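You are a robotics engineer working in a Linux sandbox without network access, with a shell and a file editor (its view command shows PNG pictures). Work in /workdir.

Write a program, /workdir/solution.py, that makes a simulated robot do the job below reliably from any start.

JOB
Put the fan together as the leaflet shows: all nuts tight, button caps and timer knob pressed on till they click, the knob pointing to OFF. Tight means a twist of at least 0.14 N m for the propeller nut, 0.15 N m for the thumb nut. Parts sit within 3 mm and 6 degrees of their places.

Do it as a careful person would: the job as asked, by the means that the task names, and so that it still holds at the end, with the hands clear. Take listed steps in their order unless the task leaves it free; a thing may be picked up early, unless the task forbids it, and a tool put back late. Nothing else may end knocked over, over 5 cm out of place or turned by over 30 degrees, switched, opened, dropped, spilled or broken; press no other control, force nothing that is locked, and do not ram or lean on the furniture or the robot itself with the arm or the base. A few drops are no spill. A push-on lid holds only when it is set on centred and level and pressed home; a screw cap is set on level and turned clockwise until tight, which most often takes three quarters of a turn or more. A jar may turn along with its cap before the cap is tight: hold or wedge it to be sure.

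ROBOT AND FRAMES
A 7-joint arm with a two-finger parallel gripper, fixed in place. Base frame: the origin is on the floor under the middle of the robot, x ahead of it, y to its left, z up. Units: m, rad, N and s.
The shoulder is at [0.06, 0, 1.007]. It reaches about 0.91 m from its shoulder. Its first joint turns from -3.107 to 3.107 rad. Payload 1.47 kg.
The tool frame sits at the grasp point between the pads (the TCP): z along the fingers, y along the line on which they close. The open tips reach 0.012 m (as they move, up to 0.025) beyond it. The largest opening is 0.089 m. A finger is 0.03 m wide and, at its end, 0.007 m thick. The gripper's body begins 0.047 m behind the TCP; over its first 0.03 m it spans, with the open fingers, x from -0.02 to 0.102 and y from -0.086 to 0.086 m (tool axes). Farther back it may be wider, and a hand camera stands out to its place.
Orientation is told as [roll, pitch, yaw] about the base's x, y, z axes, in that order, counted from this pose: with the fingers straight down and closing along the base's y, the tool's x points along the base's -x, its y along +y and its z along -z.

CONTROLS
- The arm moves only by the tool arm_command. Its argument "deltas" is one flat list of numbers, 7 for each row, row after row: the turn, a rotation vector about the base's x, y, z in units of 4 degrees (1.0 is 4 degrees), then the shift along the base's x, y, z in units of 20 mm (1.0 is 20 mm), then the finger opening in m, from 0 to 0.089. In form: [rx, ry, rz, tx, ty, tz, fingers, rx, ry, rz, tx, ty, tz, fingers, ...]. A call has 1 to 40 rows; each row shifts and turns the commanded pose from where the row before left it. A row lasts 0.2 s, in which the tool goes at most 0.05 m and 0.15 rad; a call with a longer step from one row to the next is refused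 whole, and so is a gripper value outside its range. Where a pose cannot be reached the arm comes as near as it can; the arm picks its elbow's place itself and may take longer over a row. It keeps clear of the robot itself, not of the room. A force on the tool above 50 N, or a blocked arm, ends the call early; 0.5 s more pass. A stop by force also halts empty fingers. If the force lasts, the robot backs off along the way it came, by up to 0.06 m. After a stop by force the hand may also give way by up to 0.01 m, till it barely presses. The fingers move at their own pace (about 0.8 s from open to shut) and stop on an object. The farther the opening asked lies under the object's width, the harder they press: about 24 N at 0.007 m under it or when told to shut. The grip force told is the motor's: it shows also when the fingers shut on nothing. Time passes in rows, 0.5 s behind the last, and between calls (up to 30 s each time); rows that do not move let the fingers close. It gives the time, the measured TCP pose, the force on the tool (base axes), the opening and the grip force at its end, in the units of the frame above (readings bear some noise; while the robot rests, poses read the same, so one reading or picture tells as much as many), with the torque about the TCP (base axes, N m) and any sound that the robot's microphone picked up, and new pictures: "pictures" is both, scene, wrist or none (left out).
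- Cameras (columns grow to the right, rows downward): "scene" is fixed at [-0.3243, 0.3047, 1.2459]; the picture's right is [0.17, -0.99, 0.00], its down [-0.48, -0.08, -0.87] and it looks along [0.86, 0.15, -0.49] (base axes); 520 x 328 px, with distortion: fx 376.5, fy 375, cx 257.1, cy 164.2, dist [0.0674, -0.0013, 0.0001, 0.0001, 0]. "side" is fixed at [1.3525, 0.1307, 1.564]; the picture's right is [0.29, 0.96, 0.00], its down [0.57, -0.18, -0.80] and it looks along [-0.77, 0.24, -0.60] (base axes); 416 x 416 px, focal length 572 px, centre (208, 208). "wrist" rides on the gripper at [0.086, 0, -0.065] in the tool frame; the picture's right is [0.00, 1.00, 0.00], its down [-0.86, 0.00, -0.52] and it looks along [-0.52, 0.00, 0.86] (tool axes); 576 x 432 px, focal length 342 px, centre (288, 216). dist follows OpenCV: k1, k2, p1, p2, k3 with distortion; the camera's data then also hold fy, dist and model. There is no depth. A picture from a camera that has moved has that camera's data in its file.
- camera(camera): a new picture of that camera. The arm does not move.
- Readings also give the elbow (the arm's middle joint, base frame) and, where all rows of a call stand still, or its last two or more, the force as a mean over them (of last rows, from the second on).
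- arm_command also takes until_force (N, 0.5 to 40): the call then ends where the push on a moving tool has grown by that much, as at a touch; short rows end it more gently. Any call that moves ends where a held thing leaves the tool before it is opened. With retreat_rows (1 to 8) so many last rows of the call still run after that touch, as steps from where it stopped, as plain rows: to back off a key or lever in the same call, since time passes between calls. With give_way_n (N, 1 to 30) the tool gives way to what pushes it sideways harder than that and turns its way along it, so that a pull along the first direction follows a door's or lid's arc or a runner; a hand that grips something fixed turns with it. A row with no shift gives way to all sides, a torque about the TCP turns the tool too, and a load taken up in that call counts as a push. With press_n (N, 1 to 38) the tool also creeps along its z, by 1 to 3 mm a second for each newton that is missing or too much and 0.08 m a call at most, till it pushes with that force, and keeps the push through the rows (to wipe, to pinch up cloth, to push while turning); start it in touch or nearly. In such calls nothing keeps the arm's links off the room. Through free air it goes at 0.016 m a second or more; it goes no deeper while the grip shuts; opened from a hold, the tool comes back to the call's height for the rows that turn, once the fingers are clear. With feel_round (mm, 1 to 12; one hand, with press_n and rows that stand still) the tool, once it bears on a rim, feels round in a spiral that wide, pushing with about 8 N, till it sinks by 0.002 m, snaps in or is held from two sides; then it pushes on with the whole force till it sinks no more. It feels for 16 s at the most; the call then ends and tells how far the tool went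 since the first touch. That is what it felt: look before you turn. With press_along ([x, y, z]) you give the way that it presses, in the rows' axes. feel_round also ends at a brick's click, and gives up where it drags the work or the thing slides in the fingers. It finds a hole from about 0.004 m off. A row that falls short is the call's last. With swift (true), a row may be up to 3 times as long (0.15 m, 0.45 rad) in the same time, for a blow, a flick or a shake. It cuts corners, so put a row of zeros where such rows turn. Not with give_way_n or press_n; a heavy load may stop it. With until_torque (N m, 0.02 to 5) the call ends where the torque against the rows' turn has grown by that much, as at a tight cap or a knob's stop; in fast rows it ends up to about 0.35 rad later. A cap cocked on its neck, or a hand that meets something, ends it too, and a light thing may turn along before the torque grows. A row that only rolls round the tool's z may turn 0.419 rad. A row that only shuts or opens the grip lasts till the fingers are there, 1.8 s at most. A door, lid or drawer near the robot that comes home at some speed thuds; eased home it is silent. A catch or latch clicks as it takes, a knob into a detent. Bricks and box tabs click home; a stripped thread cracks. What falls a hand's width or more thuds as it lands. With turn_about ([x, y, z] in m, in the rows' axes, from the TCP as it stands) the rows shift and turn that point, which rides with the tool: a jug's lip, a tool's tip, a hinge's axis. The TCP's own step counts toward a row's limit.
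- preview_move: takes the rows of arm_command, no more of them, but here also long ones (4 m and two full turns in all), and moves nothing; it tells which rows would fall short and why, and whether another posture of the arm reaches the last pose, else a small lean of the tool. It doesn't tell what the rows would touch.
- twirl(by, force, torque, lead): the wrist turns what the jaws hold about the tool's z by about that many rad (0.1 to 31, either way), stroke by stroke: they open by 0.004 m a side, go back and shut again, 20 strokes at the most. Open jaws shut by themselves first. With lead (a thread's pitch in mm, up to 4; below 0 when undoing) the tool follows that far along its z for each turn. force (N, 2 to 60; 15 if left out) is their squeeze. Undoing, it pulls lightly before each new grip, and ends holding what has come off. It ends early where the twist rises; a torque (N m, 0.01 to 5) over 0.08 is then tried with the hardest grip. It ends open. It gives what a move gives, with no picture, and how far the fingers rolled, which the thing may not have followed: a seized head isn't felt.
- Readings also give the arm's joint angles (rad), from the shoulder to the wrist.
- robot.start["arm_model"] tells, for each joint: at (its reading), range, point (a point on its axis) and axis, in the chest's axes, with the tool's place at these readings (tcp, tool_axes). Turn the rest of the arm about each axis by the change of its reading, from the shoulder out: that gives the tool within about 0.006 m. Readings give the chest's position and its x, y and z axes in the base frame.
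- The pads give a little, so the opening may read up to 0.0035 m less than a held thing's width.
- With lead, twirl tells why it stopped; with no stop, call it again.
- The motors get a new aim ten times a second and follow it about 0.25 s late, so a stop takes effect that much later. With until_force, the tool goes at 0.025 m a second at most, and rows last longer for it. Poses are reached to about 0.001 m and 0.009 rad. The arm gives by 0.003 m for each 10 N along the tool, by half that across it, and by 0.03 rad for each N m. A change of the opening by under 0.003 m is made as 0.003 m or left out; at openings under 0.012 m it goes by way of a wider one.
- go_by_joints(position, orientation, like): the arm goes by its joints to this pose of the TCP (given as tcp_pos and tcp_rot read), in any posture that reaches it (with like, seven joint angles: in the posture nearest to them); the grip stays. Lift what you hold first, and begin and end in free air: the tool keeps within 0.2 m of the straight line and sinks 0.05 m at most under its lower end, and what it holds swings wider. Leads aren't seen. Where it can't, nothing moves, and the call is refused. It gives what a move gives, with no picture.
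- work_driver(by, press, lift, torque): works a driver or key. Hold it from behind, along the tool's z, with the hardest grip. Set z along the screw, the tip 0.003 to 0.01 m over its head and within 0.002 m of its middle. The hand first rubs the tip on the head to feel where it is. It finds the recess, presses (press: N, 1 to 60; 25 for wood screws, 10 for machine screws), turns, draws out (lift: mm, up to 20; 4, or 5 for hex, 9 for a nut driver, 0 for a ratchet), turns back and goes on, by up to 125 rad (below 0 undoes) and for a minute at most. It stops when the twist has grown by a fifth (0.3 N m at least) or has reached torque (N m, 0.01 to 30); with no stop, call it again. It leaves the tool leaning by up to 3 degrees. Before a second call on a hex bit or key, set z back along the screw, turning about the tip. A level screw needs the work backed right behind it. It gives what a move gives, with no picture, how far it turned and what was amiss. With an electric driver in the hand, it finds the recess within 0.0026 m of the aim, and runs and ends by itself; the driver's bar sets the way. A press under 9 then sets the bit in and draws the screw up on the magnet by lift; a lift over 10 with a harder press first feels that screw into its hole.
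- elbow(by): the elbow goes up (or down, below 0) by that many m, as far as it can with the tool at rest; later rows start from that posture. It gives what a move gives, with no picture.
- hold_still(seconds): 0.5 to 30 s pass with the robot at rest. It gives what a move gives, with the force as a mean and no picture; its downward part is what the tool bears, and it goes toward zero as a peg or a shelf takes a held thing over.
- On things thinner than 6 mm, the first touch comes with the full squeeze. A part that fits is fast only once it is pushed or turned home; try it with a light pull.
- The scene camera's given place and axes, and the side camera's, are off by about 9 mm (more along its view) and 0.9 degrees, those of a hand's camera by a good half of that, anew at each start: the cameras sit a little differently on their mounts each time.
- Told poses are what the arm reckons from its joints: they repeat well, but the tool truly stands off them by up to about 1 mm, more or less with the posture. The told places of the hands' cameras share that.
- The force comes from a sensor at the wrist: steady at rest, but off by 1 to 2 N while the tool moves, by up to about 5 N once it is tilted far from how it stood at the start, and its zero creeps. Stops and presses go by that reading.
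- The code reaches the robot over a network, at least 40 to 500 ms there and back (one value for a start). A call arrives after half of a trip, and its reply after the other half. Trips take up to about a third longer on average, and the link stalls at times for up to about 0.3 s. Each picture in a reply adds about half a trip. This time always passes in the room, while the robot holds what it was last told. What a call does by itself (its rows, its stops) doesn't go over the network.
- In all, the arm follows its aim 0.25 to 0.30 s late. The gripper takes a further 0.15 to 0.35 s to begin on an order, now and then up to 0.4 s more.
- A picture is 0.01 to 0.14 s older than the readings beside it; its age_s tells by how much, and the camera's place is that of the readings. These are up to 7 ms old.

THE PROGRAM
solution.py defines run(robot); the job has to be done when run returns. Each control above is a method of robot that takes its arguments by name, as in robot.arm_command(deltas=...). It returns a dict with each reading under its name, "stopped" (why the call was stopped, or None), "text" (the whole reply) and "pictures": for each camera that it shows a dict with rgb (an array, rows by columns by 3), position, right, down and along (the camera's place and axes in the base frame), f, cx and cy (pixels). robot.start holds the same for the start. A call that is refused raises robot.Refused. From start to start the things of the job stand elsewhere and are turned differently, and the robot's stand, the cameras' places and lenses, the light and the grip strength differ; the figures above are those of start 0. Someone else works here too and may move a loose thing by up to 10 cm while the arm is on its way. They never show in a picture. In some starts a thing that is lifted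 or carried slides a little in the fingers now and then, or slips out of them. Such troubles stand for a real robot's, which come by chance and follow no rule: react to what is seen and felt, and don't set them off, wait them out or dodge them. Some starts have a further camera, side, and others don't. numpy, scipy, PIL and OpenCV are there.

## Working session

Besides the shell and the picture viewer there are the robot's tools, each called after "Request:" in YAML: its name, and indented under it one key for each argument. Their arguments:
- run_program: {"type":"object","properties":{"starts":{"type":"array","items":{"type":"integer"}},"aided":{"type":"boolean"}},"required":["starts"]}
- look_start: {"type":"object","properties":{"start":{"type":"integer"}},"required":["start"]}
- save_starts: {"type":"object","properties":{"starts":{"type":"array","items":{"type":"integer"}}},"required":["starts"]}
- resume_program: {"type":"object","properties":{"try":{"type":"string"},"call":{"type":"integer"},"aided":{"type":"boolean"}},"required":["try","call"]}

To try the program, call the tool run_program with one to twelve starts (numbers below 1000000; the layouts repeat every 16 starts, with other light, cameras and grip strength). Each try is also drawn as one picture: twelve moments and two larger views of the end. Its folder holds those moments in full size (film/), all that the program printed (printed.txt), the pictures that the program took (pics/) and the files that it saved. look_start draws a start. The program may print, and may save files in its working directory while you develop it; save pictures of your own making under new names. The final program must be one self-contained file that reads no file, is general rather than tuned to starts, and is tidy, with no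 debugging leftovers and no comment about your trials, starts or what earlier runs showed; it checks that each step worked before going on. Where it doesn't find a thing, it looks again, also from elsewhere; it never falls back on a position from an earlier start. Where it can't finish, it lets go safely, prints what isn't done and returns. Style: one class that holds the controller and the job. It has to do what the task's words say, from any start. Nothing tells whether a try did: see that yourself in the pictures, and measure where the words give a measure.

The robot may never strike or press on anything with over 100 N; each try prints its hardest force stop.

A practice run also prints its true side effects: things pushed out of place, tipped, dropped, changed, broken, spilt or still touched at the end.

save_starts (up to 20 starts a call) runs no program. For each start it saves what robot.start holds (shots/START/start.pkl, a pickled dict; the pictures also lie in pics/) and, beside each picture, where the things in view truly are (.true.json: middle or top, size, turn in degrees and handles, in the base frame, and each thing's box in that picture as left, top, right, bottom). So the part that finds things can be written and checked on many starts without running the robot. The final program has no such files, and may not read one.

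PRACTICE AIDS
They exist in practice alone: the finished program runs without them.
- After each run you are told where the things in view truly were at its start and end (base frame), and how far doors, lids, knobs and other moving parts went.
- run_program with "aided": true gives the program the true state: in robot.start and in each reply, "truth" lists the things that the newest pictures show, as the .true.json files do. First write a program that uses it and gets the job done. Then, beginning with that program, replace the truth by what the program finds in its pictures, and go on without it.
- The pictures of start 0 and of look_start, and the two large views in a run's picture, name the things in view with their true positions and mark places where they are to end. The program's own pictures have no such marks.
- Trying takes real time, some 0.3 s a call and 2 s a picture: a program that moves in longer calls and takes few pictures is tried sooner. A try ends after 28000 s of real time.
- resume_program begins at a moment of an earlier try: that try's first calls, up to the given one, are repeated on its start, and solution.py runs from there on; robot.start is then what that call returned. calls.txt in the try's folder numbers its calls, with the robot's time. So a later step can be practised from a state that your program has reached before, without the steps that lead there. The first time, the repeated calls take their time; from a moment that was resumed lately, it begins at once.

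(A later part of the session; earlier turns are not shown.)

```bash
cd /workdir && sed -n 820,1215p dev/sol.py
```

```text
        """The heading and the smallest lean that leave room at the part and also serve at its place."""
        foot, blocks = thing["pose"][:3], self.obstacles(thing)
        headings = self.outward(foot) + SWINGS
        wanted = 17 if FITTINGS[step.kind].pitch else 8
        choices = []
        for lean in LEANS:
            sweep = self.sweep(step, lean)
            if len(sweep) < 3:
                continue
            merit = np.minimum(self.room(step.kind, foot, lean, headings, blocks), 0.008)
            merit -= 0.015 * lean + 0.0005 * np.abs(SWINGS) + 0.001 * max(wanted - len(sweep), 0)
            for place, heading in self.blocked:
                if np.linalg.norm(place - foot) < 0.02:
                    merit -= 0.02 * (np.abs(headings - heading) < 0.5)
            choices.append((merit.max(), headings[merit.argmax()], lean))
        if not choices or max(choices)[0] < -0.5:
            raise RuntimeError(f"the {step.kind} is out of reach")
        return max(choices)[1:]

    # ------------------------------------------------------ picking and placing

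    def holds(self, kind):
        return -0.0045 < self.now["opening"] - FITTINGS[kind].width < 0.003

    def shut_on(self, kind):
        return self.pause(1, FITTINGS[kind].width - 0.009)

    def open_from(self, kind):
        return self.pause(1, FITTINGS[kind].width + FINGER_ROOM)

    def hover_open(self, kind, foot, heading, lean):
        """Goes over a part with the fingers open for it. Gives the place in the hand that its foot is to have."""
        offset = self.foot_in_hand(kind, lean)
        self.rise()
        self.grip = FITTINGS[kind].width + FINGER_ROOM
        self.hover(offset, foot, heading, lean)
        return offset

    def candidate(self, kind):
        """The likeliest known part of a kind. If there is none, the table is searched, also for a fallen one."""
        def known():
            return [thing for thing in self.things if thing["kind"] == kind]

        if not known():
            views = self.survey()
            for spot in self.suspects(kind, views) if SHAPES[kind].rims and not known() else []:
                if self.stand_up(kind, spot):
                    break
        if not known():
            raise RuntimeError(f"the {kind} was not found")
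        return max(known(), key=lambda thing: thing["score"])

    def still_there(self, thing):
        """Takes a new look at a thing from above. One that has fallen is stood up. One that has gone is forgotten,
        and whatever else shows is noted."""
        view, kind, before = self.look(), thing["kind"], thing["pose"]
        if SHAPES[kind].rims and "studied" not in thing:
            rest = self.best_rest(kind, [view], before, 0.012, 24)
            if rest.tilt and rest.share > 0.45:
                self.forget(thing)
                self.stand_up(kind, before[:2])
                return False
        if any(other is thing for other in self.note(view, before, 0.07)):
            return True
        self.forget(thing)
        for other in self.note(view, before, 0.13):
            if other["kind"] == kind:
                other["score"] += thing["score"]
        return False

    def seen_close(self, thing):
        """A last look from just over a thing. It may be hidden from there, so it is only doubted once."""
        view, kind = self.look(), thing["kind"]
        pose, share = self.fit_part(kind, view, thing["pose"], close=True)
        if share > 0.5 and np.linalg.norm((pose - thing["pose"])[:2]) < 0.003 and self.looks_like(kind, view, pose):
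            thing["pose"] = pose
            return True
        thing["doubts"] = thing.get("doubts", 0) + 1
        return thing["doubts"] > 1

    def pick(self, step):
        kind = step.kind
        for _ in range(6):
            thing = self.candidate(kind)
            heading, lean = self.plan_grasp(step, thing)
            self.hover_open(kind, thing["pose"], heading, lean)
            if not self.still_there(thing):
                continue
            heading, lean = self.plan_grasp(step, thing)
            offset = self.foot_in_hand(kind, lean)
            if abs(heading - self.heading) + abs(lean - self.lean) > 0.05:
                self.hover(offset, thing["pose"], heading, lean)
            short = self.descend(offset, thing["pose"][:3] + 0.035 * UP, heading, lean)
            if short < 0.003 and not self.seen_close(thing):
                continue
            if short > 0.003 or self.descend(offset, thing["pose"][:3], heading, lean) > 0.0025:
                self.blocked.append((thing["pose"][:3], heading))
                continue
            self.send(self.shut_on(kind) + self.pause())
            if self.holds(kind):
                tcp, axes = self.measured()
                self.load = dict(kind=kind, offset=(thing["pose"][:3] - tcp) @ axes * [1, 0, 1], lean=lean,
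                                 turn=thing["pose"][3] - heading, source=thing, heading=heading)
                self.rise()
                if self.holds(kind):
                    self.forget(thing)
                    return
                self.load = None
            self.send(self.open_from(kind))
        raise RuntimeError(f"the {kind} could not be picked up")

    def measure_load(self, view):
        """Finds how the part really lies between the fingers."""
        load = self.load
        kind, foot, frame = load["kind"], self.where(load["offset"]), self.hand_axes(self.heading, 0)
        pose = np.r_[foot, self.heading + load["turn"]]
        outline = self.part_outline(kind, view, pose, close=True)
        tilt = self.lean - load["lean"]

        def model(values):
            turn = frame @ self.hand_axes(0, tilt + values[3]) @ self.hand_axes(load["turn"] + values[4], 0)
            return np.c_[outline[:, :3] @ turn.T + foot + frame @ values[:3], outline[:, 3:] @ turn.T]

        leeway = (0.002, 0.001, 0.002, 0.03, 0.03) if kind == "grille" else (0.002, 0.001, 1e-4, 1e-5, 1e-5)
        fits = [self.fit(view, model, (x, 0, 0, 0, 0), leeway, (6, 4, 2.5, 2), 0.4) for x in (0, -0.003, 0.003, -0.006, 0.006)]
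        values, share = max(fits, key=lambda result: result[1] - 10 * abs(result[0][0]))
        if share < 0.5:
            raise RuntimeError(f"the {kind} does not lie straight in the fingers")
        load["offset"] = load["offset"] + frame @ values[:3] @ self.axes
        load["lean"] -= values[3]
        load["turn"] += values[4]
        girth = 0.12 if kind == "grille" else SHAPES[kind].girth + 0.002
        self.hide(view, self.project(view, np.vstack([self.circle(*foot[:2], foot[2] + z, girth, 24)[:, :3]
                                                      for z in (0, SHAPES[kind].top)])))

    def placing_heading(self, step):
        sweep = self.sweep(step, self.load["lean"])
        if not len(sweep):
            raise RuntimeError(f"the place of the {step.kind} is out of reach")
        if FITTINGS[step.kind].pitch:
            return sweep[-1]
        if step.kind == "grille":
            return sweep.mean() + self.wrap(self.housing[3] - self.load["turn"] - sweep.mean(), np.pi / 2)
        foot = self.seat(step, FITTINGS[step.kind].home)
        room = self.room(step.kind, foot, self.load["lean"], sweep, self.obstacles(step))
        return sweep[np.argmax(np.minimum(room, 0.01) - 0.001 * np.abs(sweep - self.outward(foot)))]

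    def check_load(self):
        if not self.holds(self.load["kind"]):
            kind, self.load = self.load["kind"], None
            raise RuntimeError(f"the {kind} slipped out of the fingers")

    def set_on(self, step):
        """Carries the part to its place and slides it on. The fingers keep hold of it."""
        kind, load = step.kind, self.load
        for _ in range(2):
            self.hover(load["offset"], self.seat(step, 0), self.placing_heading(step), load["lean"])
            self.check_load()
            view = self.look()
            self.measure_load(view)
            if kind == "grille" or self.track_housing(view):
                break
            self.check_housing()
        heading, seat = self.placing_heading(step), self.seat(step, FITTINGS[kind].on)
        self.descend(load["offset"], self.seat(step, 0.026), heading, load["lean"])
        load["free"] = self.now["force"][2]
        self.check_load()
        self.sync()
        self.descend(load["offset"], seat - 0.002 * UP, heading, load["lean"])
        for force, options in ((8, {}), (10, {"feel_round": 4})):
            if self.where(load["offset"])[2] > seat[2] + 0.002:
                self.press(force, **options)
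                self.check_load()
        if not -0.015 < self.where(load["offset"])[2] - seat[2] < 0.003:
            raise RuntimeError(f"the {kind} did not go on")

    def let_go(self, kind):
        self.load = None
        self.send(self.open_from(kind) + self.pause())

    def release(self, step):
        """Empties the fingers. A part that is still being carried is set down where it came from."""
        load = self.load
        if load and self.holds(step.kind):
            self.hover(load["offset"], load["source"]["pose"], load["heading"], load["lean"])
            self.descend(load["offset"], load["source"]["pose"][:3] - 0.002 * UP)
            self.things.append(load["source"])
        if 0 < self.grip < FITTINGS[step.kind].width:
            self.let_go(step.kind)

    def height_on_place(self, step, view):
        """The height of the part's foot over the housing, or None if the view does not show it at its place."""
        fitting, fits = FITTINGS[step.kind], []
        for height in np.arange(fitting.home, fitting.on + 0.011, 0.003):
            pose = np.r_[self.seat(step, height), self.housing[3]]
            outline = self.part_outline(step.kind, view, pose, close=True)
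            pose, share = self.fit_pose(view, outline, pose, (3e-4, 3e-4, 0.003, 1e-3))
            centred = np.linalg.norm((pose[:3] - self.seat(step, 0))[:2]) < 0.003
            if share > 0.6 and centred and self.has_colour(step.kind, view, pose):
                fits.append((share, pose[2] - self.housing[2]))
        return max(fits)[1] if fits else None

    def inspect(self, step):
        """Looks aslant at a step's place, from several sides if in doubt. Gives the part's height there, if any,
        and whether the step is done: the part was felt or heard to go home, and is not seen to sit wrong."""
        fitting, found = FITTINGS[step.kind], None
        for swing in (0.0, 0.7, -0.7):
            top = self.seat(step, max(fitting.home + SHAPES[step.kind].top, 0))
            heading = self.outward(top) + swing
            side = self.hand_axes(heading, 0)[:, 1]
            side *= np.copysign(0.09, side @ (self.on_housing(0.03, 0) - top))
            view = self.look_at(top + side, heading, CAMERA_TILT, 0.19)
            if not self.track_housing(view):
                self.check_housing()
                continue
            height = self.height_on_place(step, view)
            if height is None:
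                continue
            found = height
            if not self.fast and fitting.on > fitting.home:
                break
            if abs(height - fitting.home) < 0.003 and (step.kind != "knob" or abs(self.off_error(step, view)) < 0.07):
                return height, True
        return found, self.fast and found is None

    # ---------------------------------------------------- turning and pressing

    def holds_fast(self):
        """A light pull on the part in the fingers: does it resist?"""
        start, origin = self.tcp, np.zeros(3)
        for lift in np.arange(1, 6) * 0.001:
            self.send(self.path(origin, start + lift * UP))
            if self.now["force"][2] < self.load["free"] - 2.5:
                self.send(self.path(origin, start))
                return True
        return False

    def start_thread(self, step):
        """Gives the nut its first turn before the fingers let go of it."""
        load = self.load
        foot = self.tcp + self.axes @ load["offset"]
        self.send(self.path(load["offset"], foot, self.sweep(step, load["lean"])[0], load["lean"]),
                  press_n=4, press_along=[0, 0, -1])
        self.check_load()
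        if step.kind == "propeller nut" and not self.holds_fast():
            raise RuntimeError(f"the thread of the {step.kind} did not catch")

    def regrip(self, step, foot, heading, lean):
        """Opens, swings round the part to heading and shuts on it again. Gives the foot's place in the hand."""
        offset = self.foot_in_hand(step.kind, lean)
        rows = self.open_from(step.kind) + self.path(offset, foot, self.heading, lean)
        stopped = self.send(rows + self.path(offset, foot, heading, lean) + self.shut_on(step.kind))
        if stopped or not self.holds(step.kind):
            raise RuntimeError(f"the fingers lost the {step.kind}")
        return offset

    def twist(self, foot):
        """The torque with which the part resists being turned clockwise."""
        return self.now["ft_torque"][2] + np.cross(self.now["tcp_pos"] - foot, self.now["force"])[2]

    def come_down(self, step, height, heading, lean):
        """Brings the open fingers down round the part at its place."""
        foot = self.seat(step, height)
        offset = self.hover_open(step.kind, foot, heading, lean)
        if self.descend(offset, foot, heading, lean) > 0.003:
            raise RuntimeError(f"the fingers do not get round the {step.kind}")

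    def screw_down(self, step, height):
        """Runs a nut down in strokes about its own axis until it is tight."""
        fitting, lean = FITTINGS[step.kind], self.working_lean(step)
        sweep, height = self.sweep(step, lean), np.clip(height, fitting.home, fitting.on)
        self.come_down(step, height, sweep[-1], lean)
        lead = (sweep[-1] - sweep[0]) * fitting.pitch / (2 * np.pi)
        for _ in range(int(1.7 * (fitting.on - fitting.home) / lead) + 3):
            offset = self.regrip(step, self.seat(step, height), sweep[-1], lean)
            foot = self.seat(step, height - lead)
            rows = self.path(offset, foot, self.heading, lean) + self.path(offset, foot, sweep[0], lean)
            stopped = self.send(rows, until_torque=0.15)
            height = max(height - lead * (sweep[-1] - self.heading) / (sweep[-1] - sweep[0]), fitting.home)
            if stopped and self.tighten(step, self.seat(step, height), sweep, lean):
                self.fast = True
                return
        raise RuntimeError(f"the {step.kind} did not get tight")

    def tighten(self, step, foot, sweep, lean):
        """Turns on in small steps, and tells whether the twist came to be enough."""
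        offset = self.regrip(step, foot, sweep[-1], lean)
        twists = [0.0]
        for heading in sweep[-2::-1][:16]:
            self.send(self.path(offset, foot, heading, lean))
            twists.append(self.twist(foot))
            if np.mean(twists[-2:]) > TIGHT or twists[-1] > 1.25 * TIGHT:
                return True
        return np.mean(sorted(twists)[-3:]) > 0.9 * TIGHT

    def off_error(self, step, view):
        """The turn that takes the knob's line to OFF, or NaN if the line is not seen."""
        direction = self.pointer(view, self.seat(step, FITTINGS["knob"].on))
        return np.nan if direction is None else self.wrap(self.housing[3] + OFF - direction)

    def point_to_off(self, step):
        """Turns the knob on its post until its line points to OFF."""
        lean, height = self.working_lean(step), FITTINGS["knob"].on
        sweep, foot = self.sweep(step, lean), self.seat(step, height)
        offset = self.foot_in_hand("knob", lean)
        self.come_down(step, height, sweep.mean(), lean)
        for turn in range(12):
            error = self.off_error(step, self.look())
            if abs(error) < 0.03:
                return
            if np.isnan(error):
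                self.send(self.path(offset, foot, sweep[[0, -1][turn % 2]], lean))
                continue
            half = np.clip(error, sweep[0] - sweep[-1], sweep[-1] - sweep[0]) / 2
            self.regrip(step, foot, sweep.mean() - half, lean)
            self.send(self.path(offset, foot, sweep.mean() + half, lean))
            self.let_go("knob")
        raise RuntimeError("the knob does not point to OFF")

    def click_home(self, step):
        """Presses on the part's top with the shut finger tips until it clicks."""
        top = self.seat(step, FITTINGS[step.kind].on + SHAPES[step.kind].height)
        heading, over = self.outward(top), np.r_[top[:2], self.table + TRAVEL_HEIGHT]
        for lean in LEANS:
            axes, offset = self.hand_axes(heading, lean), np.array([-0.014 if lean else 0, 0, -self.tip_length(0)])
            if self.spare_reach(over - axes @ offset, axes) > 0.008:
                break
        self.hover(offset, top, heading, lean)
        self.set_grip(0.0)
        self.descend(offset, top - 0.003 * UP, heading, lean)
        for force in (22, 28, 36):
            if not self.fast:
                self.press(force, SLANT)
        self.rise()
        self.sync()
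        if not self.fast:
            raise RuntimeError(f"the {step.kind} did not click")

    # ------------------------------------------------------------------- the job

    def bring(self, step):
        """Fetches a part and sets it on. A nut gets its first turn and a cap a press while the fingers hold it."""
        fitting = FITTINGS[step.kind]
        self.pick(step)
        self.set_on(step)
        if fitting.pitch:
            self.start_thread(step)
        elif fitting is CAP:
            self.press(16, SLANT)
        self.fast |= fitting.on == fitting.home
        self.let_go(step.kind)

    def fasten(self, step, height):
        if step.kind == "knob":
            self.point_to_off(step)
        if FITTINGS[step.kind].pitch:
            self.screw_down(step, height)
        elif not self.fast:
            self.click_home(step)

    def do_step(self, step):
        """Acts and looks in turns. What the look at the place shows decides what is done next.
        A part that was just let go there but is not recognised may sit cocked; fastening sets it straight."""
        height, self.fast = None, False
        for _ in range(ROUNDS):
            brought = False
            try:
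                if height is None:
                    self.bring(step)
                    brought = True
                else:
                    self.fasten(step, height)
            except RuntimeError as trouble:
                print(trouble)
            self.release(step)
            height, done = self.inspect(step)
            if done:
                return
            if brought and height is None:
                height = FITTINGS[step.kind].on
        raise RuntimeError(f"the {step.kind} is not home")

    def assemble(self):
        try:
            self.calibrate(self.find_housing())
            self.survey()
            for step in STEPS:
                self.do_step(step)
                self.done.append(step)
        except RuntimeError as trouble:
            print("Not done:", ", ".join(step.kind for step in STEPS if step not in self.done), "-", trouble)
        self.rise()


def run(robot):
    FanAssembler(robot).assemble()
```

```bash
cd /workdir && cat dev/build.sh dev/hooks.py dev/off.py tmp/rec.py tmp/only.py dev/t13.py; ls runs | tail -30
```

```text
#!/bin/bash
cd /workdir; cat dev/sol.py dev/hooks.py "$@" > solution.py; python -m py_compile solution.py && wc -l dev/sol.py


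# ---------------------------------------------------------------- development log
import time, traceback
np.set_printoptions(precision=4, suppress=True, linewidth=250)
LOG = open("log.txt", "w")
KEYS = ('t','tcp_pos','tcp_rot','force','ft_torque','opening','finger_force','joint angles','stopped','text','pictures','elbow','chest position','chest axes','truth',"joints allow a turn about the tool's z of",'mean force','stops so far')
NAME = {'shaft spacer':'spacer','orange propeller':'propeller','front grille':'grille','blue button cap':'blue cap','white button cap':'white cap','red button cap':'red cap','timer knob':'knob'}
def log(*a): print(*a, file=LOG, flush=True)
class Spy:
    def __init__(s, r): s.r = r; s.start = r.start; s.Refused = r.Refused; s.n = 0; s.pics = 0; s.truth = []; s.t = 0
    def __getattr__(s, name):
        def call(**k):
            o = getattr(s.r, name)(**k); s.n += 1; s.t = o.get('t', s.t)
            if name == 'camera':
                s.truth = o.get('truth') or []; log(f'  #{s.n} picture'); return o
            extra = [l for l in o['text'].split('\n') if l.split(':')[0] not in KEYS and l != o['stopped']]
            opts = {a: b for a, b in k.items() if a not in ('deltas', 'press_along')}
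            log(f'  #{s.n}', o['t'], len(k.get('deltas', [])) // 7, opts or '', 'p', o['tcp_pos'], 'r', o['tcp_rot'], 'F', o['force'], 'T', o['ft_torque'][2], 'op', o['opening'], o['finger_force'], 'J', np.round(o['joint angles'],2).tolist(), ('STOP ' + o['stopped'][:60]) if o['stopped'] else '', ' | '.join(extra)[:200])
            return o
        return call
def short(x):
    if isinstance(x, dict): return {k: short(v) for k, v in x.items() if k in ('kind', 'pose', 'score', 'offset', 'lean', 'turn')} if 'image' not in x else 'view'
    if isinstance(x, Step): return f'{x.kind}({x.x},{x.y})'
    if isinstance(x, (tuple, list)): return [short(v) for v in x]
    if isinstance(x, np.ndarray): return x.round(4).tolist()
    if isinstance(x, (float, np.floating)): return round(float(x), 4)
    return x
def near_truth(self, kind, p):
    L = [t for t in self.robot.truth if NAME.get(t['name'], t['name']) == kind]
    if not L: return ''
    t = min(L, key=lambda t: np.linalg.norm(np.subtract(t['centre'][:2], p[:2])))
    return f"TRUTH {t['centre'][:2]} z {t['foot_top_z'][0]} yaw {t['yaw']} tilt {t['tilt']}"
def traced(name):
    f = getattr(FanAssembler, name)
    def g(self, *a, **k):
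        if name in ('do_step', 'survey', 'check_housing', 'point_to_off', 'inspect', 'find_housing', 'click_home', 'tighten', 'screw_down', 'start_thread', 'stand_up', 'turn_up'): log('>>', name, short(a), 't', self.robot.t)
        try: r = f(self, *a, **k)
        except RuntimeError as e:
            log('!!', name, e); raise
        more = ''
        if name in ('track_housing', 'calibrate'): more = f"{short(self.housing)} mount {short(self.mount) if name == 'calibrate' else ''} " + near_truth(self, 'fan housing', self.housing)
        if name == 'survey': more = [(t['kind'], short(t['pose'][:2]), round(float(t['score']), 1)) for t in self.things]
        if name in ('still_there','seen_close'): more = near_truth(self, a[0]['kind'], a[0]['pose'])
        if name == 'measure_load': p = self.where(self.load['offset']); more = f"{short(self.load)} foot {short(p)} yaw {np.degrees(self.heading + self.load['turn']):.1f} " + near_truth(self, self.load['kind'], p)
        if name == 'study': more = near_truth(self, a[0], a[1] if r is None else r[-2:])
        if name == 'pick': more = short(self.load)
        if name == 'height_on_place': more = near_truth(self, a[0].kind, self.seat(a[0], 0))
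        if name == 'pointer' and len(self.done) < 11: return r
        if name in ('track_housing','measure_load','height_on_place','still_there','seen_close'): more += f' shares {self.shares[-5:]}'
        if name == 'survey': r, r0 = None, r
        log('<<', name, short(a) if name in ('still_there','seen_close') else '', short(r), more)
        return r0 if name == 'survey' else r
    setattr(FanAssembler, name, g)
for n in 'do_step survey inspect point_to_off off_error check_housing find_housing click_home tighten calibrate track_housing still_there plan_grasp measure_load pick height_on_place descend twist holds_fast seen_close screw_down start_thread suspects study stand_up turn_up'.split():
    if hasattr(FanAssembler, n): traced(n)
_fit = FanAssembler.fit
def run(robot):
    t0 = time.time(); A = FanAssembler(Spy(robot))
    try: A.assemble()
    except Exception: log(traceback.format_exc()); print(traceback.format_exc()[-400:])
    print('done', len(A.done), 'sim', A.robot.t, 'real', round(time.time() - t0))

def _fit2(self, *a, **k):
    r = _fit(self, *a, **k); self.shares = getattr(self, 'shares', [])[-7:] + [round(float(r[1]), 2)]; return r
FanAssembler.fit = _fit2
import sys,glob,pickle,json,re,os; sys.path.insert(0,'dev')
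from sol import *
import sol
np.set_printoptions(precision=4,suppress=True,linewidth=220)
class R: start=pickle.load(open('shots/0/start.pkl','rb'))
def load(run):
    """list of states at each wrist picture, rebuilt from log.txt"""
    run=glob.glob(f'runs/*{run}')[-1] if not run.startswith('runs') else run
    files=sorted(glob.glob(run+'/pics/*.png')); files=[f for f in files if '/000_' not in f]
    S={}; st=dict(mount=np.zeros(6),housing=None,done=[],load=None); k=0; L=open(run+'/log.txt').read().split('\n')
    for i,l in enumerate(L):
        m=re.match(r'  #(\d+) .* p (\[.*?\]) r (\[.*?\]) .* op (\S+)',l)
        if m: st.update(p=eval(m[2]),r=eval(m[3]),op=float(m[4]))
        m=re.match(r'<< (calibrate  None|track_housing  \w+) (\[.*?\]) mount (\[.*?\])?',l)
        if m:
            st['housing']=np.array(eval(m[2]))
            if m[3]: st['mount']=np.array(eval(m[3]))
        if l.startswith('>> do_step'): st['step']=l.split("'")[1]
        if l.startswith('<< do_step'): st['done']=st['done']+[st['step']]
        if l.startswith('<< pick'): st['load']=eval(l[l.index('{'):])
        m=re.match(r'  #(\d+) picture',l)
        if m:
            if k<len(files): S[int(m[1])]=dict(st,file=files[k],next=L[i+1])
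            k+=1
    return S
def setup(s):
    A=FanAssembler(R); A.mount=s['mount']; A.housing=s['housing']; A.table=A.housing[2]-HOUSING_HEIGHT
    A.done=[x for x in STEPS if f'{x.kind}({x.x},{x.y})' in s['done']]
    A.now=dict(R.start,tcp_pos=s['p'],tcp_rot=s['r'],opening=s['op']); A.sync()
    pic=json.load(open(s['file'][:-3]+'json')); pic['rgb']=cv2.imread(s['file'])[...,::-1].copy()
    v=A.make_view(pic,s['op']); v['rgb']=pic['rgb']
    return A,v
def crop(A,v,outline,size=130,scale=3,text='',colour=(0,255,255),gain=1):
    px=A.project(v,outline[:,:3]); m=(px.max(0)+px.min(0))/2
    im=v['rgb'][...,::-1].copy(); 
    if gain!=1: im=(255*(im/255.)**(1/gain)).astype(np.uint8)
    im[v['free']==0,0]//=2
    im=cv2.resize(cv2.getRectSubPix(im,(size,size),tuple(map(float,m))),None,fx=scale,fy=scale,interpolation=cv2.INTER_CUBIC)
    for p in (px-m)*scale+size*scale/2-0.5: cv2.circle(im,tuple(np.round(p).astype(int)),1 if scale>2 else 0,colour,-1)
    cv2.putText(im,text,(3,14),0,0.45,(0,0,255),1); return im
def sheet(ims,cols):
    ims=[cv2.resize(i,ims[0].shape[1::-1]) for i in ims]; ims+=[ims[0]*0]*(-len(ims)%cols)
    cv2.imwrite('tmp/a.png',np.vstack([np.hstack(ims[i:i+cols]) for i in range(0,len(ims),cols)]))
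def _recover(self):
    self.calibrate(self.find_housing()); self.survey()
    for step in [STEPS[i] for i in (0,2,4,5,6,7,8,9,10,11)]:
        log('>> STEP',step.kind); t0=self.robot.t; ok=False
        for k in range(3):
            try: self.pick(step); ok=True; break
            except RuntimeError as e: print('[',e,']',end=' '); self.release(step)
        if not ok: continue
        L=self.load; self.look(); p=self.where(L['offset'])
        T=[t for t in self.robot.truth if NAME.get(t['name'],t['name'])==step.kind and t['centre'][2]>0.85]
        print(step.kind,[t['tilt'] for t in T],round(self.robot.t-t0),end='; ')
        a=len(self.__dict__.setdefault('away',[]))*0.63; self.away.append(1); spot=self.on_housing(0.05*np.cos(a),0.05*np.sin(a),0.005)
        try: self.hover(L['offset'],spot,self.outward(spot),0.2); self.send(self.path(L['offset'],spot))
        except RuntimeError: pass
        self.let_go(step.kind)
    self.rise()
def _recover(self):
    self.calibrate(self.find_housing()); self.survey()
    for step in [STEPS[i] for i in (0,2,4,5,6,7,8,9,10,11)]:
        log('>> STEP',step.kind); t0=self.robot.t; ok=False
        for k in range(3):
            try: self.pick(step); ok=True; break
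            except RuntimeError as e: print('[',e,']',end=' '); self.release(step)
        if not ok: continue
        L=self.load; self.look(); p=self.where(L['offset'])
        T=[t for t in self.robot.truth if NAME.get(t['name'],t['name'])==step.kind and t['centre'][2]>0.85]
        print(step.kind,[t['tilt'] for t in T],round(self.robot.t-t0),end='; ')
        a=len(self.__dict__.setdefault('away',[]))*0.63; self.away.append(1); spot=self.on_housing(0.05*np.cos(a),0.05*np.sin(a),0.005)
        try: self.hover(L['offset'],spot,self.outward(spot),0.2); self.send(self.path(L['offset'],spot))
        except RuntimeError: pass
        self.let_go(step.kind)
    self.rise()
FanAssembler.assemble=_recover
exec(open('dev/t9.py').read().split("if __name__")[0])
run=glob.glob('runs/*'+sys.argv[1])[-1]; S=load(run); L=open(run+'/log.txt').read().split('\n'); ims=[]
for ln in map(int,sys.argv[2:]):
    ns=[int(l.split()[0][1:]) for l in L[:ln] if 'picture' in l][-3:]
    head=[l for l in L[:ln] if l.startswith('>> stand_up') or l.startswith('<< turn_up')]
    kind=eval([l for l in head if 'stand_up' in l][-1][12:].split(' t ')[0])[0]
    spot=np.array(eval(head[-1][12:].split(' t ')[0])[1] if 'stand_up' in head[-1] else eval(head[-1][11:])); span=0.015 if 'stand_up' in head[-1] else 0.045
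    V=[]
    for n in ns:
        A,v=setup(S[n]); V.append(v); r=A.best_rest(kind,V,spot,span,48); spot,span=np.array(r[-2:]),0.012
        ims.append(draw(A,v,kind,r,f'{ln} {kind[:5]} t{np.degrees(r.tilt):.0f} s{r.share:.2f} c{A.rests_in_colour(kind,V[0],r):d}',110,2))
sheet(ims,6)
035_start69
035_start71
035_start72
035_start73
035_start74
035_start75
035_start76
035_start77
035_start78
036_start73
037_start73
038_start73
038_start78
039_start100
039_start101
039_start102
039_start103
039_start104
039_start105
039_start107
039_start111
039_start96
039_start97
039_start98
039_start99
040_start105
041_start105
042_start105
043_start102
044_start27
```

```bash
cd /workdir && sed -i "s#files=sorted(glob.glob(run+'/pics/\*.png')); files=\[f for f in files if '/000_' not in f\]#files=sorted(glob.glob(run+'/pics/*.png'),key=lambda f:int(os.path.basename(f).split('_')[0])); files=[f for f in files if '/000_' not in f]#" dev/off.py && grep -n "files=" dev/off.py; ls runs/044_start27/pics | wc -l; ls runs/044_start27/pics | sort -n | head -5; grep -c picture runs/044_start27/log.txt; grep -n "study\|stand_up\|turn_up\|suspects\|STEP" runs/044_start27/log.txt | cut -c1-200 | head -70; cat dev/t9.py
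```

```text
9:    files=sorted(glob.glob(run+'/pics/*.png'),key=lambda f:int(os.path.basename(f).split('_')[0])); files=[f for f in files if '/000_' not in f]
610
199_scene.json
199_scene.png
201_wrist.json
201_wrist.png
203_wrist.json
305
32:>> STEP spacer
51:>> STEP propeller nut
71:>> STEP thumb nut
91:>> STEP thumb nut
106:<< suspects  [[0.4754, 0.4497], [0.0257, 0.4582], [0.1077, 0.5402]] 
107:>> stand_up ['thumb nut', [0.4754, 0.4497]] t 462.6
116:<< study  [16.464, 0.5857, 1.17, 5.4978, 0.4754, 0.4487] TRUTH [0.471, 0.453] z 0.731 yaw -2.0 tilt 67
117:>> turn_up ['thumb nut', [16.464, 0.5857, 1.17, 5.4978, 0.4754, 0.4487]] t 502.9
128:<< turn_up  [0.4727, 0.416] 
137:<< study  [20.8871, 0.6717, 0.0, 0.0, 0.4747, 0.412] TRUTH [0.475, 0.411] z 0.74 yaw 148.0 tilt 0
138:<< stand_up  True 
171:>> STEP thumb nut
186:<< suspects  [[0.1504, 0.448], [0.0697, 0.6182], [0.1818, 0.4712]] 
187:>> stand_up ['thumb nut', [0.1504, 0.448]] t 605.3
199:<< study  None TRUTH [0.115, 0.427] z 0.735 yaw -104.0 tilt 90
200:<< stand_up  False 
201:>> stand_up ['thumb nut', [0.0697, 0.6182]] t 648.1
210:<< study  None TRUTH [0.115, 0.427] z 0.735 yaw -104.0 tilt 90
211:<< stand_up  False 
212:>> stand_up ['thumb nut', [0.1818, 0.4712]] t 662.9
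221:<< study  None TRUTH [0.115, 0.427] z 0.735 yaw -104.0 tilt 90
222:<< stand_up  False 
237:<< suspects  [[-0.0512, 0.6572], [0.1217, 0.4252], [0.0247, 0.4582]] 
238:>> stand_up ['thumb nut', [-0.0512, 0.6572]] t 697.3
247:<< study  None TRUTH [0.115, 0.427] z 0.735 yaw -104.0 tilt 90
248:<< stand_up  False 
249:>> stand_up ['thumb nut', [0.1217, 0.4252]] t 735.5
258:<< study  [21.1558, 0.6196, 1.5708, 6.0214, 0.1207, 0.4262] TRUTH [0.115, 0.427] z 0.735 yaw -104.0 tilt 90
259:>> turn_up ['thumb nut', [21.1558, 0.6196, 1.5708, 6.0214, 0.1207, 0.4262]] t 750.2
270:<< turn_up  [0.2324, 0.3776] 
282:<< study  None TRUTH [0.237, 0.374] z 0.74 yaw 78.0 tilt 0
283:<< stand_up  False 
284:>> stand_up ['thumb nut', [0.0247, 0.4582]] t 803.3
293:<< study  None TRUTH [0.237, 0.374] z 0.74 yaw 78.0 tilt 0
294:<< stand_up  False 
327:>> STEP thumb nut
342:<< suspects  [[0.1504, 0.448], [0.1818, 0.4712], [0.1447, 0.5792]] 
343:>> stand_up ['thumb nut', [0.1504, 0.448]] t 883.8
355:<< study  None TRUTH [0.285, 0.596] z 0.739 yaw -177.0 tilt 90
356:<< stand_up  False 
357:>> stand_up ['thumb nut', [0.1818, 0.4712]] t 928.2
366:<< study  None TRUTH [0.285, 0.596] z 0.739 yaw -177.0 tilt 90
367:<< stand_up  False 
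368:>> stand_up ['thumb nut', [0.1447, 0.5792]] t 942.8
377:<< study  None TRUTH [0.285, 0.596] z 0.739 yaw -177.0 tilt 90
378:<< stand_up  False 
393:<< suspects  [[0.0678, 0.4722], [-0.0133, 0.4192], [0.0697, 0.6182]] 
394:>> stand_up ['thumb nut', [0.0678, 0.4722]] t 977.8
403:<< study  None TRUTH [0.285, 0.596] z 0.739 yaw -177.0 tilt 90
404:<< stand_up  False 
405:>> stand_up ['thumb nut', [-0.0133, 0.4192]] t 1015.9
417:<< study  None TRUTH [0.285, 0.596] z 0.739 yaw -177.0 tilt 90
418:<< stand_up  False 
419:>> stand_up ['thumb nut', [0.0697, 0.6182]] t 1035.5
428:<< study  None TRUTH [0.285, 0.596] z 0.739 yaw -177.0 tilt 90
429:<< stand_up  False 
444:<< suspects  [[-0.0123, 0.4572], [0.1834, 0.416], [0.1077, 0.5402]] 
445:>> stand_up ['thumb nut', [-0.0123, 0.4572]] t 1071.9
454:<< study  None TRUTH [0.285, 0.596] z 0.739 yaw -177.0 tilt 90
455:<< stand_up  False 
456:>> stand_up ['thumb nut', [0.1834, 0.416]] t 1106.3
466:<< study  None TRUTH [0.285, 0.596] z 0.739 yaw -177.0 tilt 90
467:<< stand_up  False 
468:>> stand_up ['thumb nut', [0.1077, 0.5402]] t 1121.3
477:<< study  None TRUTH [0.285, 0.596] z 0.739 yaw -177.0 tilt 90
478:<< stand_up  False 
480:>> STEP blue cap
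484:>> stand_up ['blue cap', [0.1177, 0.4677]] t 1139.7
493:<< study  None TRUTH [0.118, 0.468] z 0.74 yaw 24.0 tilt 180
494:<< stand_up  False 
exec(open('dev/off.py').read())
import time
def drops():
    out=[]
    for run in sorted(glob.glob('runs/033*')):
        S=load(run); L=open(run+'/log.txt').read().split('\n')
        res=[re.match(r'(.*?) (tilt (\d+) off (\[.*\])|gone)',p) for p in open(run+'/printed.txt').readline().split('; ')][:-1]
        k=0; last=None
        for i,l in enumerate(L):
            if l.startswith('<< seen_close') or l.startswith('<< still_there'): last=eval(l[l.index('[{'):l.index('}]')+2])[0]
            if l.startswith('<< pick'):
                n=next(int(x.split()[0][1:]) for x in L[i:] if 'picture' in x); m=res[k]; k+=1
                if m[3]: out.append(dict(run=run,S=S,n=n,kind=m[1],tilt=int(m[3]),p=np.array(last['pose'][:3])+np.array(eval(m[4]))/1000))
    return out
def draw(A,v,kind,r,text,size=70,scale=3):
    spot=np.r_[r.x,r.y,A.table+0.011]; o=A.resting_outline(kind,v,spot,r.tilt,r.turn); o[:,:3]+=spot
    return crop(A,v,o,size,scale,text)
if __name__=='__main__':
    ims=[]
    for d in drops():
        A,v=setup(d['S'][d['n']]); t=time.time(); r=A.best_rest(d['kind'],[v],d['p'],0.012,24)
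        if d['tilt']>20 or r.tilt>0:
            ims.append(draw(A,v,d['kind'],r,f"{d['tilt']}>{np.degrees(r.tilt):.0f} e{r.evidence:.0f} s{r.share:.2f}"))
        else: print(d['kind'],round(r.evidence),round(r.share,2),end='; ')
    print(time.time()-t); sheet(ims,7)
```

```bash
cd /workdir && python dev/t13.py 044_start27 116 137 258 282 493 && sed -n 259,283p runs/044_start27/log.txt | cut -c1-220
```

```text
>> turn_up ['thumb nut', [21.1558, 0.6196, 1.5708, 6.0214, 0.1207, 0.4262]] t 750.2
  #183 754.4 9  p [0.1214, 0.4263, 0.9151] r [-0.003, -0.297, 2.88] F [-0.2, -0.1, 0.4] T -0.01 op 0.0361 0.0 J [1.93, -0.08, -0.62, 2.29, 0.31, 0.94, 1.38]  
  #184 761.2 5 {'until_force': 4} p [0.1279, 0.4249, 0.7766] r [-0.002, -0.295, 2.88] F [-0.1, -0.2, 1.0] T 0.0 op 0.0361 0.0 J [1.91, 0.29, -0.59, 2.35, 0.77, 0.69, 0.96] STOP stopped in row 5: the force on the tool cha
<< descend  0.0075 
  #185 763.5 2  p [0.1277, 0.4248, 0.777] r [-0.002, -0.295, 2.88] F [-0.4, -0.2, 0.8] T -0.01 op 0.0231 18.3 J [1.91, 0.29, -0.59, 2.35, 0.77, 0.69, 0.96]  
  #186 764.9 3  p [0.127, 0.4245, 0.9141] r [0.003, -0.295, 2.88] F [-0.5, 0.2, 0.3] T -0.01 op 0.0231 18.0 J [1.93, -0.07, -0.64, 2.28, 0.31, 0.95, 1.37]  
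  #187 770.7 25  p [0.2487, 0.3656, 0.9118] r [-0.004, 1.001, -0.604] F [-1.8, -0.5, 1.8] T -0.21 op 0.0231 17.7 J [2.39, -1.44, -1.56, 2.32, -0.52, 1.04, -1.29]  
  #188 777.8 5 {'until_force': 4} p [0.2495, 0.3657, 0.7706] r [-0.002, 1.0, -0.606] F [-1.6, -1.0, 2.6] T -0.24 op 0.0231 18.2 J [2.46, -1.54, -1.89, 2.27, -0.71, 0.89, -1.45] STOP stopped in row 5: the force on the too
<< descend  0.0036 
  #189 779.3 2  p [0.2494, 0.3657, 0.7706] r [-0.002, 1.001, -0.604] F [-1.6, -0.8, 1.9] T -0.23 op 0.0352 0.1 J [2.46, -1.54, -1.89, 2.27, -0.71, 0.89, -1.45]  
  #190 781.5 3  p [0.2492, 0.3658, 0.9095] r [0.002, 1.0, -0.604] F [-1.8, -0.7, 1.8] T -0.24 op 0.0352 0.0 J [2.39, -1.44, -1.56, 2.32, -0.52, 1.02, -1.3]  
<< turn_up  [0.2324, 0.3776] 
  #191 784.2 2  p [0.2491, 0.3658, 0.9095] r [0.002, 1.0, -0.604] F [-1.6, -0.7, 1.8] T -0.22 op 0.0889 0.0 J [2.39, -1.44, -1.56, 2.32, -0.52, 1.02, -1.3]  
  #192 787.6 13  p [0.216, 0.3404, 0.873] r [-0.002, 0.543, -1.997] F [-0.3, -0.2, -0.6] T 0.0 op 0.0889 0.1 J [1.3, -0.38, -0.35, 2.94, -0.71, 0.03, 0.5]  
  #193 picture
  #194 789.6 1  p [0.2157, 0.3409, 0.9145] r [0.004, 0.546, -1.995] F [-0.3, -0.1, -0.1] T 0.0 op 0.0889 0.0 J [1.42, -0.57, -0.41, 2.91, -0.62, 0.26, 0.43]  
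  #195 792.5 10  p [0.173, 0.4544, 0.8998] r [0.002, 0.047, -1.077] F [0.0, -0.2, 0.0] T 0.02 op 0.0889 0.1 J [2.29, 0.09, -0.99, 2.19, 0.14, 0.87, -0.85]  
  #196 picture
  #197 797.2 14  p [0.2374, 0.4346, 0.8985] r [-0.004, 0.054, -2.693] F [0.2, 0.1, -0.4] T 0.02 op 0.0889 0.0 J [2.52, 0.25, -1.38, 2.19, 0.28, 0.88, 0.54]  
  #198 798.4 2  p [0.2368, 0.4345, 0.9588] r [0.003, 0.052, -2.691] F [-0.1, 0.6, -0.1] T 0.01 op 0.0889 0.0 J [2.83, 0.19, -1.69, 2.09, 0.18, 1.04, 0.61]  
  #199 802.0 0 {'position': [0.2368, 0.4345, 0.9588], 'orientation': [0.003, 0.052, -2.691], 'like': [0.38375978564936575, 0.2, 0.8, 2.093, 0.2, 1.04, 0.7351671320595725]} p [0.2362, 0.434, 0.9588] r [0.002, 0.052, -2.68
  #200 803.3 3  p [0.2377, 0.4351, 0.8984] r [0.002, 0.05, -2.697] F [0.1, 0.4, 0.0] T 0.02 op 0.0889 0.1 J [1.11, 0.06, 0.09, 2.19, -0.05, 0.86, 0.79]  
  #201 picture
<< study  None TRUTH [0.237, 0.374] z 0.74 yaw 78.0 tilt 0
<< stand_up  False 
```

View /workdir/tmp/a.png

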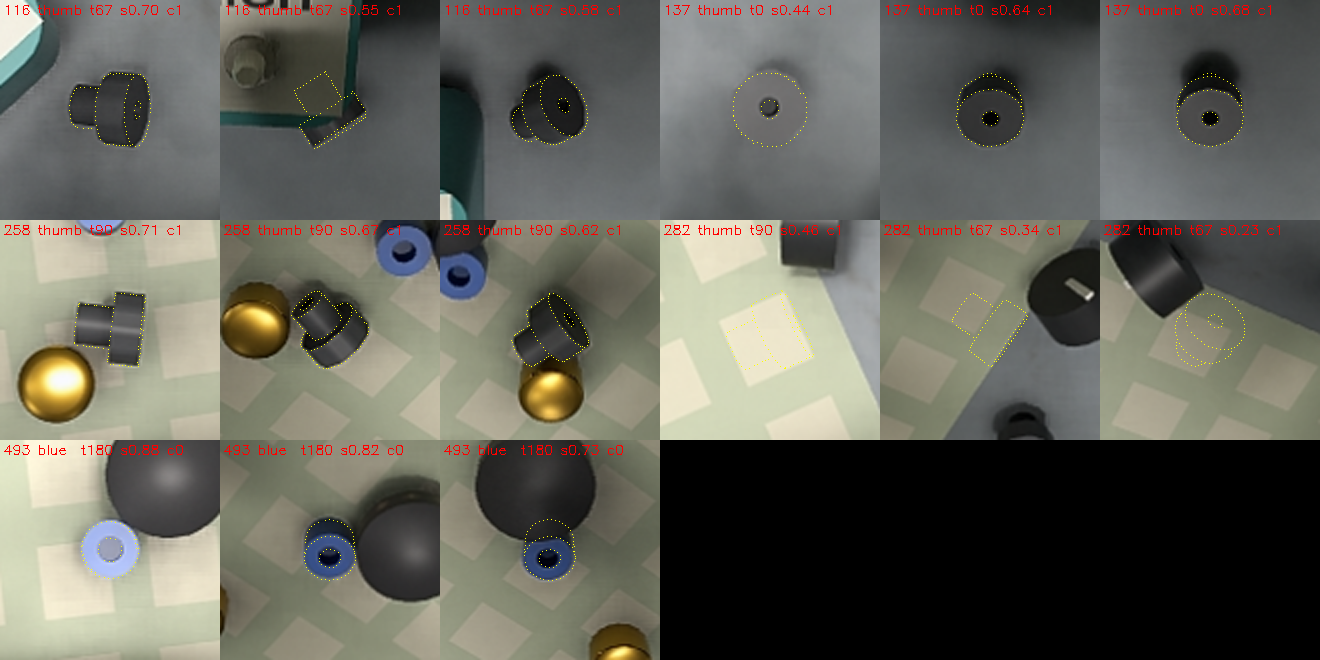

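```bash
cd /workdir && cat dev/t10.py; grep -n "<< survey\|suspects\|STEP" runs/044_start27/log.txt | cut -c1-420 | awk 'NR<=6 || NR>28'; cat runs/044_start27/printed.txt | head
```

```text
exec(open('dev/t9.py').read().split("if __name__")[0])
D=drops(); ims=[]
CASES=[(run,sorted(load(run))[-5:],[d for d in D if d['run']==run and d['tilt']>20]) for run in sorted(glob.glob('runs/033*'))]
CASES.append(('runs/039_start99',[263,265,267,269,271],[dict(kind='thumb nut',tilt=67,p=np.array([0.433,0.434,0.75]))]))
for run,ns,ds in CASES:
    S=load(run); A,_=setup(S[ns[-1]]); views=[]
    for n,(x,y) in zip(ns,((0.29, -0.05), (0.19, -0.19), (0.0, -0.19), (-0.18, -0.15), (-0.19, 0.02))):
        v=setup(S[n])[1]; views.append((v,A.on_housing(x,y,-HOUSING_HEIGHT))); A.note(*views[-1],0.22)
    print(run)
    for kind in sorted({d['kind'] for d in ds}):
        V=[(dict(v,free=v['free'].copy()),c) for v,c in views]
        t=time.time(); sp=A.suspects(kind,V); t=time.time()-t
        for d in ds:
            if d['kind']!=kind: continue
            up=[(t_['kind'],round(t_['score'],1)) for t_ in A.things if np.linalg.norm(t_['pose'][:2]-d['p'][:2])<0.015]
            print('  ',kind,d['tilt'],A.in_housing_frame(d['p']).round(2),'taken for',up,'suspects',[round(1000*np.linalg.norm(s-d['p'][:2])) for s in sp],f'{t:.0f}s')
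31:<< survey  None [('grille', [0.6304, 0.6117], 1.0), ('propeller nut', [0.5809, 0.3812], 2.0), ('white cap', [0.5959, 0.4461], 2.0), ('propeller', [0.6694, 0.4022], 1.9), ('red cap', [0.5764, 0.4874], 1.9), ('thumb nut', [0.4655, 0.4003], 1.7), ("lamp's smoke cap", [0.1396, 0.491], 2.8), ('blue cap', [0.1175, 0.4679], 1.8), ("lamp's filler cap", [0.094, 0.41], 1.6), ('spacer', [0.1179, 0.3701], 0.8), ("lamp's fille
32:>> STEP spacer
51:>> STEP propeller nut
71:>> STEP thumb nut
91:>> STEP thumb nut
105:<< survey  None [('grille', [0.6303, 0.6115], 1.0), ('white cap', [0.5958, 0.4461], 2.0), ('propeller', [0.6692, 0.4021], 1.9), ('red cap', [0.5763, 0.4873], 1.9), ("lamp's smoke cap", [0.1406, 0.4921], 2.8), ('blue cap', [0.1176, 0.4679], 1.8), ("lamp's filler cap", [0.094, 0.41], 1.7), ("lamp's filler cap", [-0.0721, 0.4151], 0.7), ("lamp's smoke cap", [0.0322, 0.4171], 0.7), ("lamp's chimney", [0.1454, 0.6331]
711:<< survey  None [('grille', [0.6303, 0.6117], 1.0), ('white cap', [0.5959, 0.4461], 2.0), ('propeller', [0.6694, 0.4023], 2.0), ('red cap', [0.5764, 0.4875], 1.9), ("lamp's smoke cap", [0.1406, 0.4921], 2.8), ('blue cap', [0.1175, 0.4679], 1.8), ("lamp's filler cap", [0.094, 0.411], 1.7), ("lamp's filler cap", [-0.0732, 0.4141], 0.7), ("lamp's chimney", [0.1455, 0.6312], 0.9), ("lamp's filler cap", [-0.0729, 0.55
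739:<< survey  None [('grille', [0.6304, 0.6115], 1.0), ('white cap', [0.5959, 0.4461], 2.0), ('propeller', [0.6693, 0.4022], 1.9), ('red cap', [0.5764, 0.4874], 1.9), ("lamp's smoke cap", [0.1406, 0.4921], 2.8), ('blue cap', [0.1176, 0.4678], 1.8), ("lamp's filler cap", [0.095, 0.41], 1.7), ("lamp's smoke cap", [0.22, 0.4428], 1.3), ("lamp's filler cap", [-0.0721, 0.4151], 0.7), ("lamp's chimney", [0.1455, 0.6302], 
767:<< survey  None [('grille', [0.6302, 0.6117], 1.0), ('white cap', [0.5959, 0.4461], 2.0), ('propeller', [0.6693, 0.4023], 1.9), ('red cap', [0.5764, 0.4874], 1.8), ("lamp's smoke cap", [0.1395, 0.491], 1.8), ("lamp's filler cap", [0.0929, 0.411], 1.9), ("lamp's smoke cap", [0.1456, 0.6217], 0.7), ('blue cap', [0.1173, 0.468], 1.0), ("lamp's chimney", [0.1449, 0.6305], 0.9), ("lamp's smoke cap", [0.2147, 0.4484], 
795:<< survey  None [('grille', [0.6307, 0.6114], 1.0), ('white cap', [0.5962, 0.4457], 2.0), ('propeller', [0.6696, 0.4019], 1.9), ('red cap', [0.5767, 0.4872], 1.9), ("lamp's smoke cap", [0.1396, 0.492], 2.8), ('blue cap', [0.1177, 0.4677], 1.9), ("lamp's filler cap", [0.094, 0.411], 1.7), ("lamp's filler cap", [-0.0731, 0.4141], 0.7), ("lamp's chimney", [0.1447, 0.6323], 0.9), ("lamp's filler cap", [-0.081, 0.5598
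827:<< survey  None [('grille', [0.6303, 0.6116], 1.0), ('white cap', [0.5958, 0.4461], 2.0), ('propeller', [0.6692, 0.4022], 1.9), ('red cap', [0.5763, 0.4874], 1.9), ("lamp's smoke cap", [0.1406, 0.4911], 2.8), ('blue cap', [0.1174, 0.4676], 1.9), ("lamp's filler cap", [0.094, 0.4111], 1.7), ("lamp's smoke cap", [0.22, 0.4417], 1.4), ("lamp's filler cap", [-0.0721, 0.4151], 0.7), ("lamp's chimney", [0.1454, 0.6293]
855:<< survey  None [('grille', [0.63, 0.6119], 1.0), ('white cap', [0.5958, 0.4463], 2.0), ('propeller', [0.6692, 0.4025], 2.0), ('red cap', [0.5762, 0.4875], 1.8), ("lamp's smoke cap", [0.1395, 0.491], 1.8), ("lamp's filler cap", [0.0939, 0.411], 1.9), ("lamp's smoke cap", [0.1456, 0.6217], 0.7), ("lamp's chimney", [0.1441, 0.6314], 0.9), ('blue cap', [0.1172, 0.4679], 0.9), ("lamp's smoke cap", [0.2147, 0.4484], 0
883:<< survey  None [('grille', [0.6306, 0.6114], 1.0), ('white cap', [0.5962, 0.4458], 2.0), ('propeller', [0.6696, 0.402], 2.0), ('red cap', [0.5767, 0.4872], 1.9), ("lamp's smoke cap", [0.1396, 0.492], 2.8), ('blue cap', [0.1175, 0.468], 1.8), ("lamp's smoke cap", [0.221, 0.4478], 0.7), ("lamp's filler cap", [0.094, 0.411], 1.7), ("lamp's filler cap", [-0.0762, 0.414], 0.7), ("lamp's chimney", [0.1466, 0.6313], 0.
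914:<< survey  None [('grille', [0.6302, 0.6116], 1.0), ('white cap', [0.5957, 0.4462], 2.0), ('propeller', [0.6691, 0.4023], 1.9), ('red cap', [0.5762, 0.4874], 1.9), ("lamp's smoke cap", [0.1406, 0.4921], 2.8), ('blue cap', [0.1175, 0.4679], 1.9), ("lamp's filler cap", [0.094, 0.4111], 1.7), ("lamp's smoke cap", [0.2221, 0.4478], 1.3), ("lamp's filler cap", [-0.0731, 0.4141], 0.7), ("lamp's smoke cap", [0.0363, 0.4
942:<< survey  None [('grille', [0.6299, 0.6118], 1.0), ('white cap', [0.5956, 0.4463], 2.0), ('propeller', [0.6691, 0.4026], 2.0), ('red cap', [0.5763, 0.4875], 1.8), ("lamp's smoke cap", [0.1395, 0.492], 1.8), ("lamp's filler cap", [0.0939, 0.411], 1.9), ("lamp's smoke cap", [0.1456, 0.6217], 0.7), ('blue cap', [0.1171, 0.4677], 1.0), ("lamp's chimney", [0.1448, 0.6305], 1.0)]
970:<< survey  None [('grille', [0.6304, 0.6116], 1.0), ('white cap', [0.5961, 0.446], 2.0), ('propeller', [0.6694, 0.4022], 2.0), ('red cap', [0.5765, 0.4874], 1.9), ("lamp's smoke cap", [0.1395, 0.492], 2.8), ('blue cap', [0.1174, 0.4678], 1.8), ("lamp's filler cap", [0.094, 0.411], 1.7), ("lamp's filler cap", [-0.0731, 0.4141], 0.7), ("lamp's chimney", [0.1446, 0.6314], 0.9), ("lamp's filler cap", [-0.0739, 0.5588
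987:>> STEP white cap
1006:>> STEP red cap
1027:>> STEP knob
1041:<< survey  None [('grille', [0.6305, 0.6111], 1.0), ('propeller', [0.6694, 0.4017], 1.9), ("lamp's smoke cap", [0.1396, 0.4911], 2.8), ('blue cap', [0.1177, 0.4677], 1.8), ("lamp's filler cap", [0.093, 0.4121], 1.7), ("lamp's smoke cap", [0.22, 0.4428], 1.4), ("lamp's filler cap", [-0.0731, 0.4151], 0.7), ("lamp's chimney", [0.1454, 0.6321], 1.0), ("lamp's filler cap", [-0.08, 0.5598], 0.8)]
1042:<< suspects  [[0.6304, 0.546], [0.6734, 0.654], [0.5864, 0.653]] 
1073:<< survey  None [('grille', [0.6308, 0.6113], 1.0), ('propeller', [0.6698, 0.4017], 1.9), ("lamp's smoke cap", [0.1395, 0.491], 1.8), ("lamp's filler cap", [0.0929, 0.411], 1.9), ("lamp's smoke cap", [0.1456, 0.6217], 0.7), ('blue cap', [0.1172, 0.4678], 1.0), ("lamp's chimney", [0.1449, 0.6313], 0.9), ("lamp's smoke cap", [0.2147, 0.4474], 0.7)]
1074:<< suspects  [[0.6744, 0.654], [0.2168, 0.4482], [0.6844, 0.58]] 
1107:<< survey  None [('grille', [0.6305, 0.6115], 1.0), ('propeller', [0.6695, 0.4021], 2.0), ("lamp's smoke cap", [0.1406, 0.492], 2.8), ('blue cap', [0.1174, 0.4677], 1.8), ("lamp's filler cap", [0.094, 0.411], 1.7), ("lamp's filler cap", [-0.0731, 0.4141], 0.7), ("lamp's chimney", [0.1466, 0.6313], 0.9), ("lamp's filler cap", [-0.0739, 0.5588], 0.7)]
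1108:<< suspects  [[0.6744, 0.654], [0.6844, 0.581], [0.5774, 0.581]] 
spacer [0] 18; propeller nut [0] 17; thumb nut [0] 16; thumb nut [0] 138; [ the thumb nut was not found ] [ the thumb nut was not found ] thumb nut [0] 272; [ the thumb nut was not found ] [ the thumb nut was not found ] [ the thumb nut was not found ] [ the blue cap could not be picked up ] [ the blue cap could not be picked up ] [ the blue cap could not be picked up ] white cap [0] 19; red cap [0] 19; [ the fallen knob is out of reach ] [ the fallen knob is out of reach ] [ the fallen knob is out of reach ] done 0 sim 2093.5 real 2366
```

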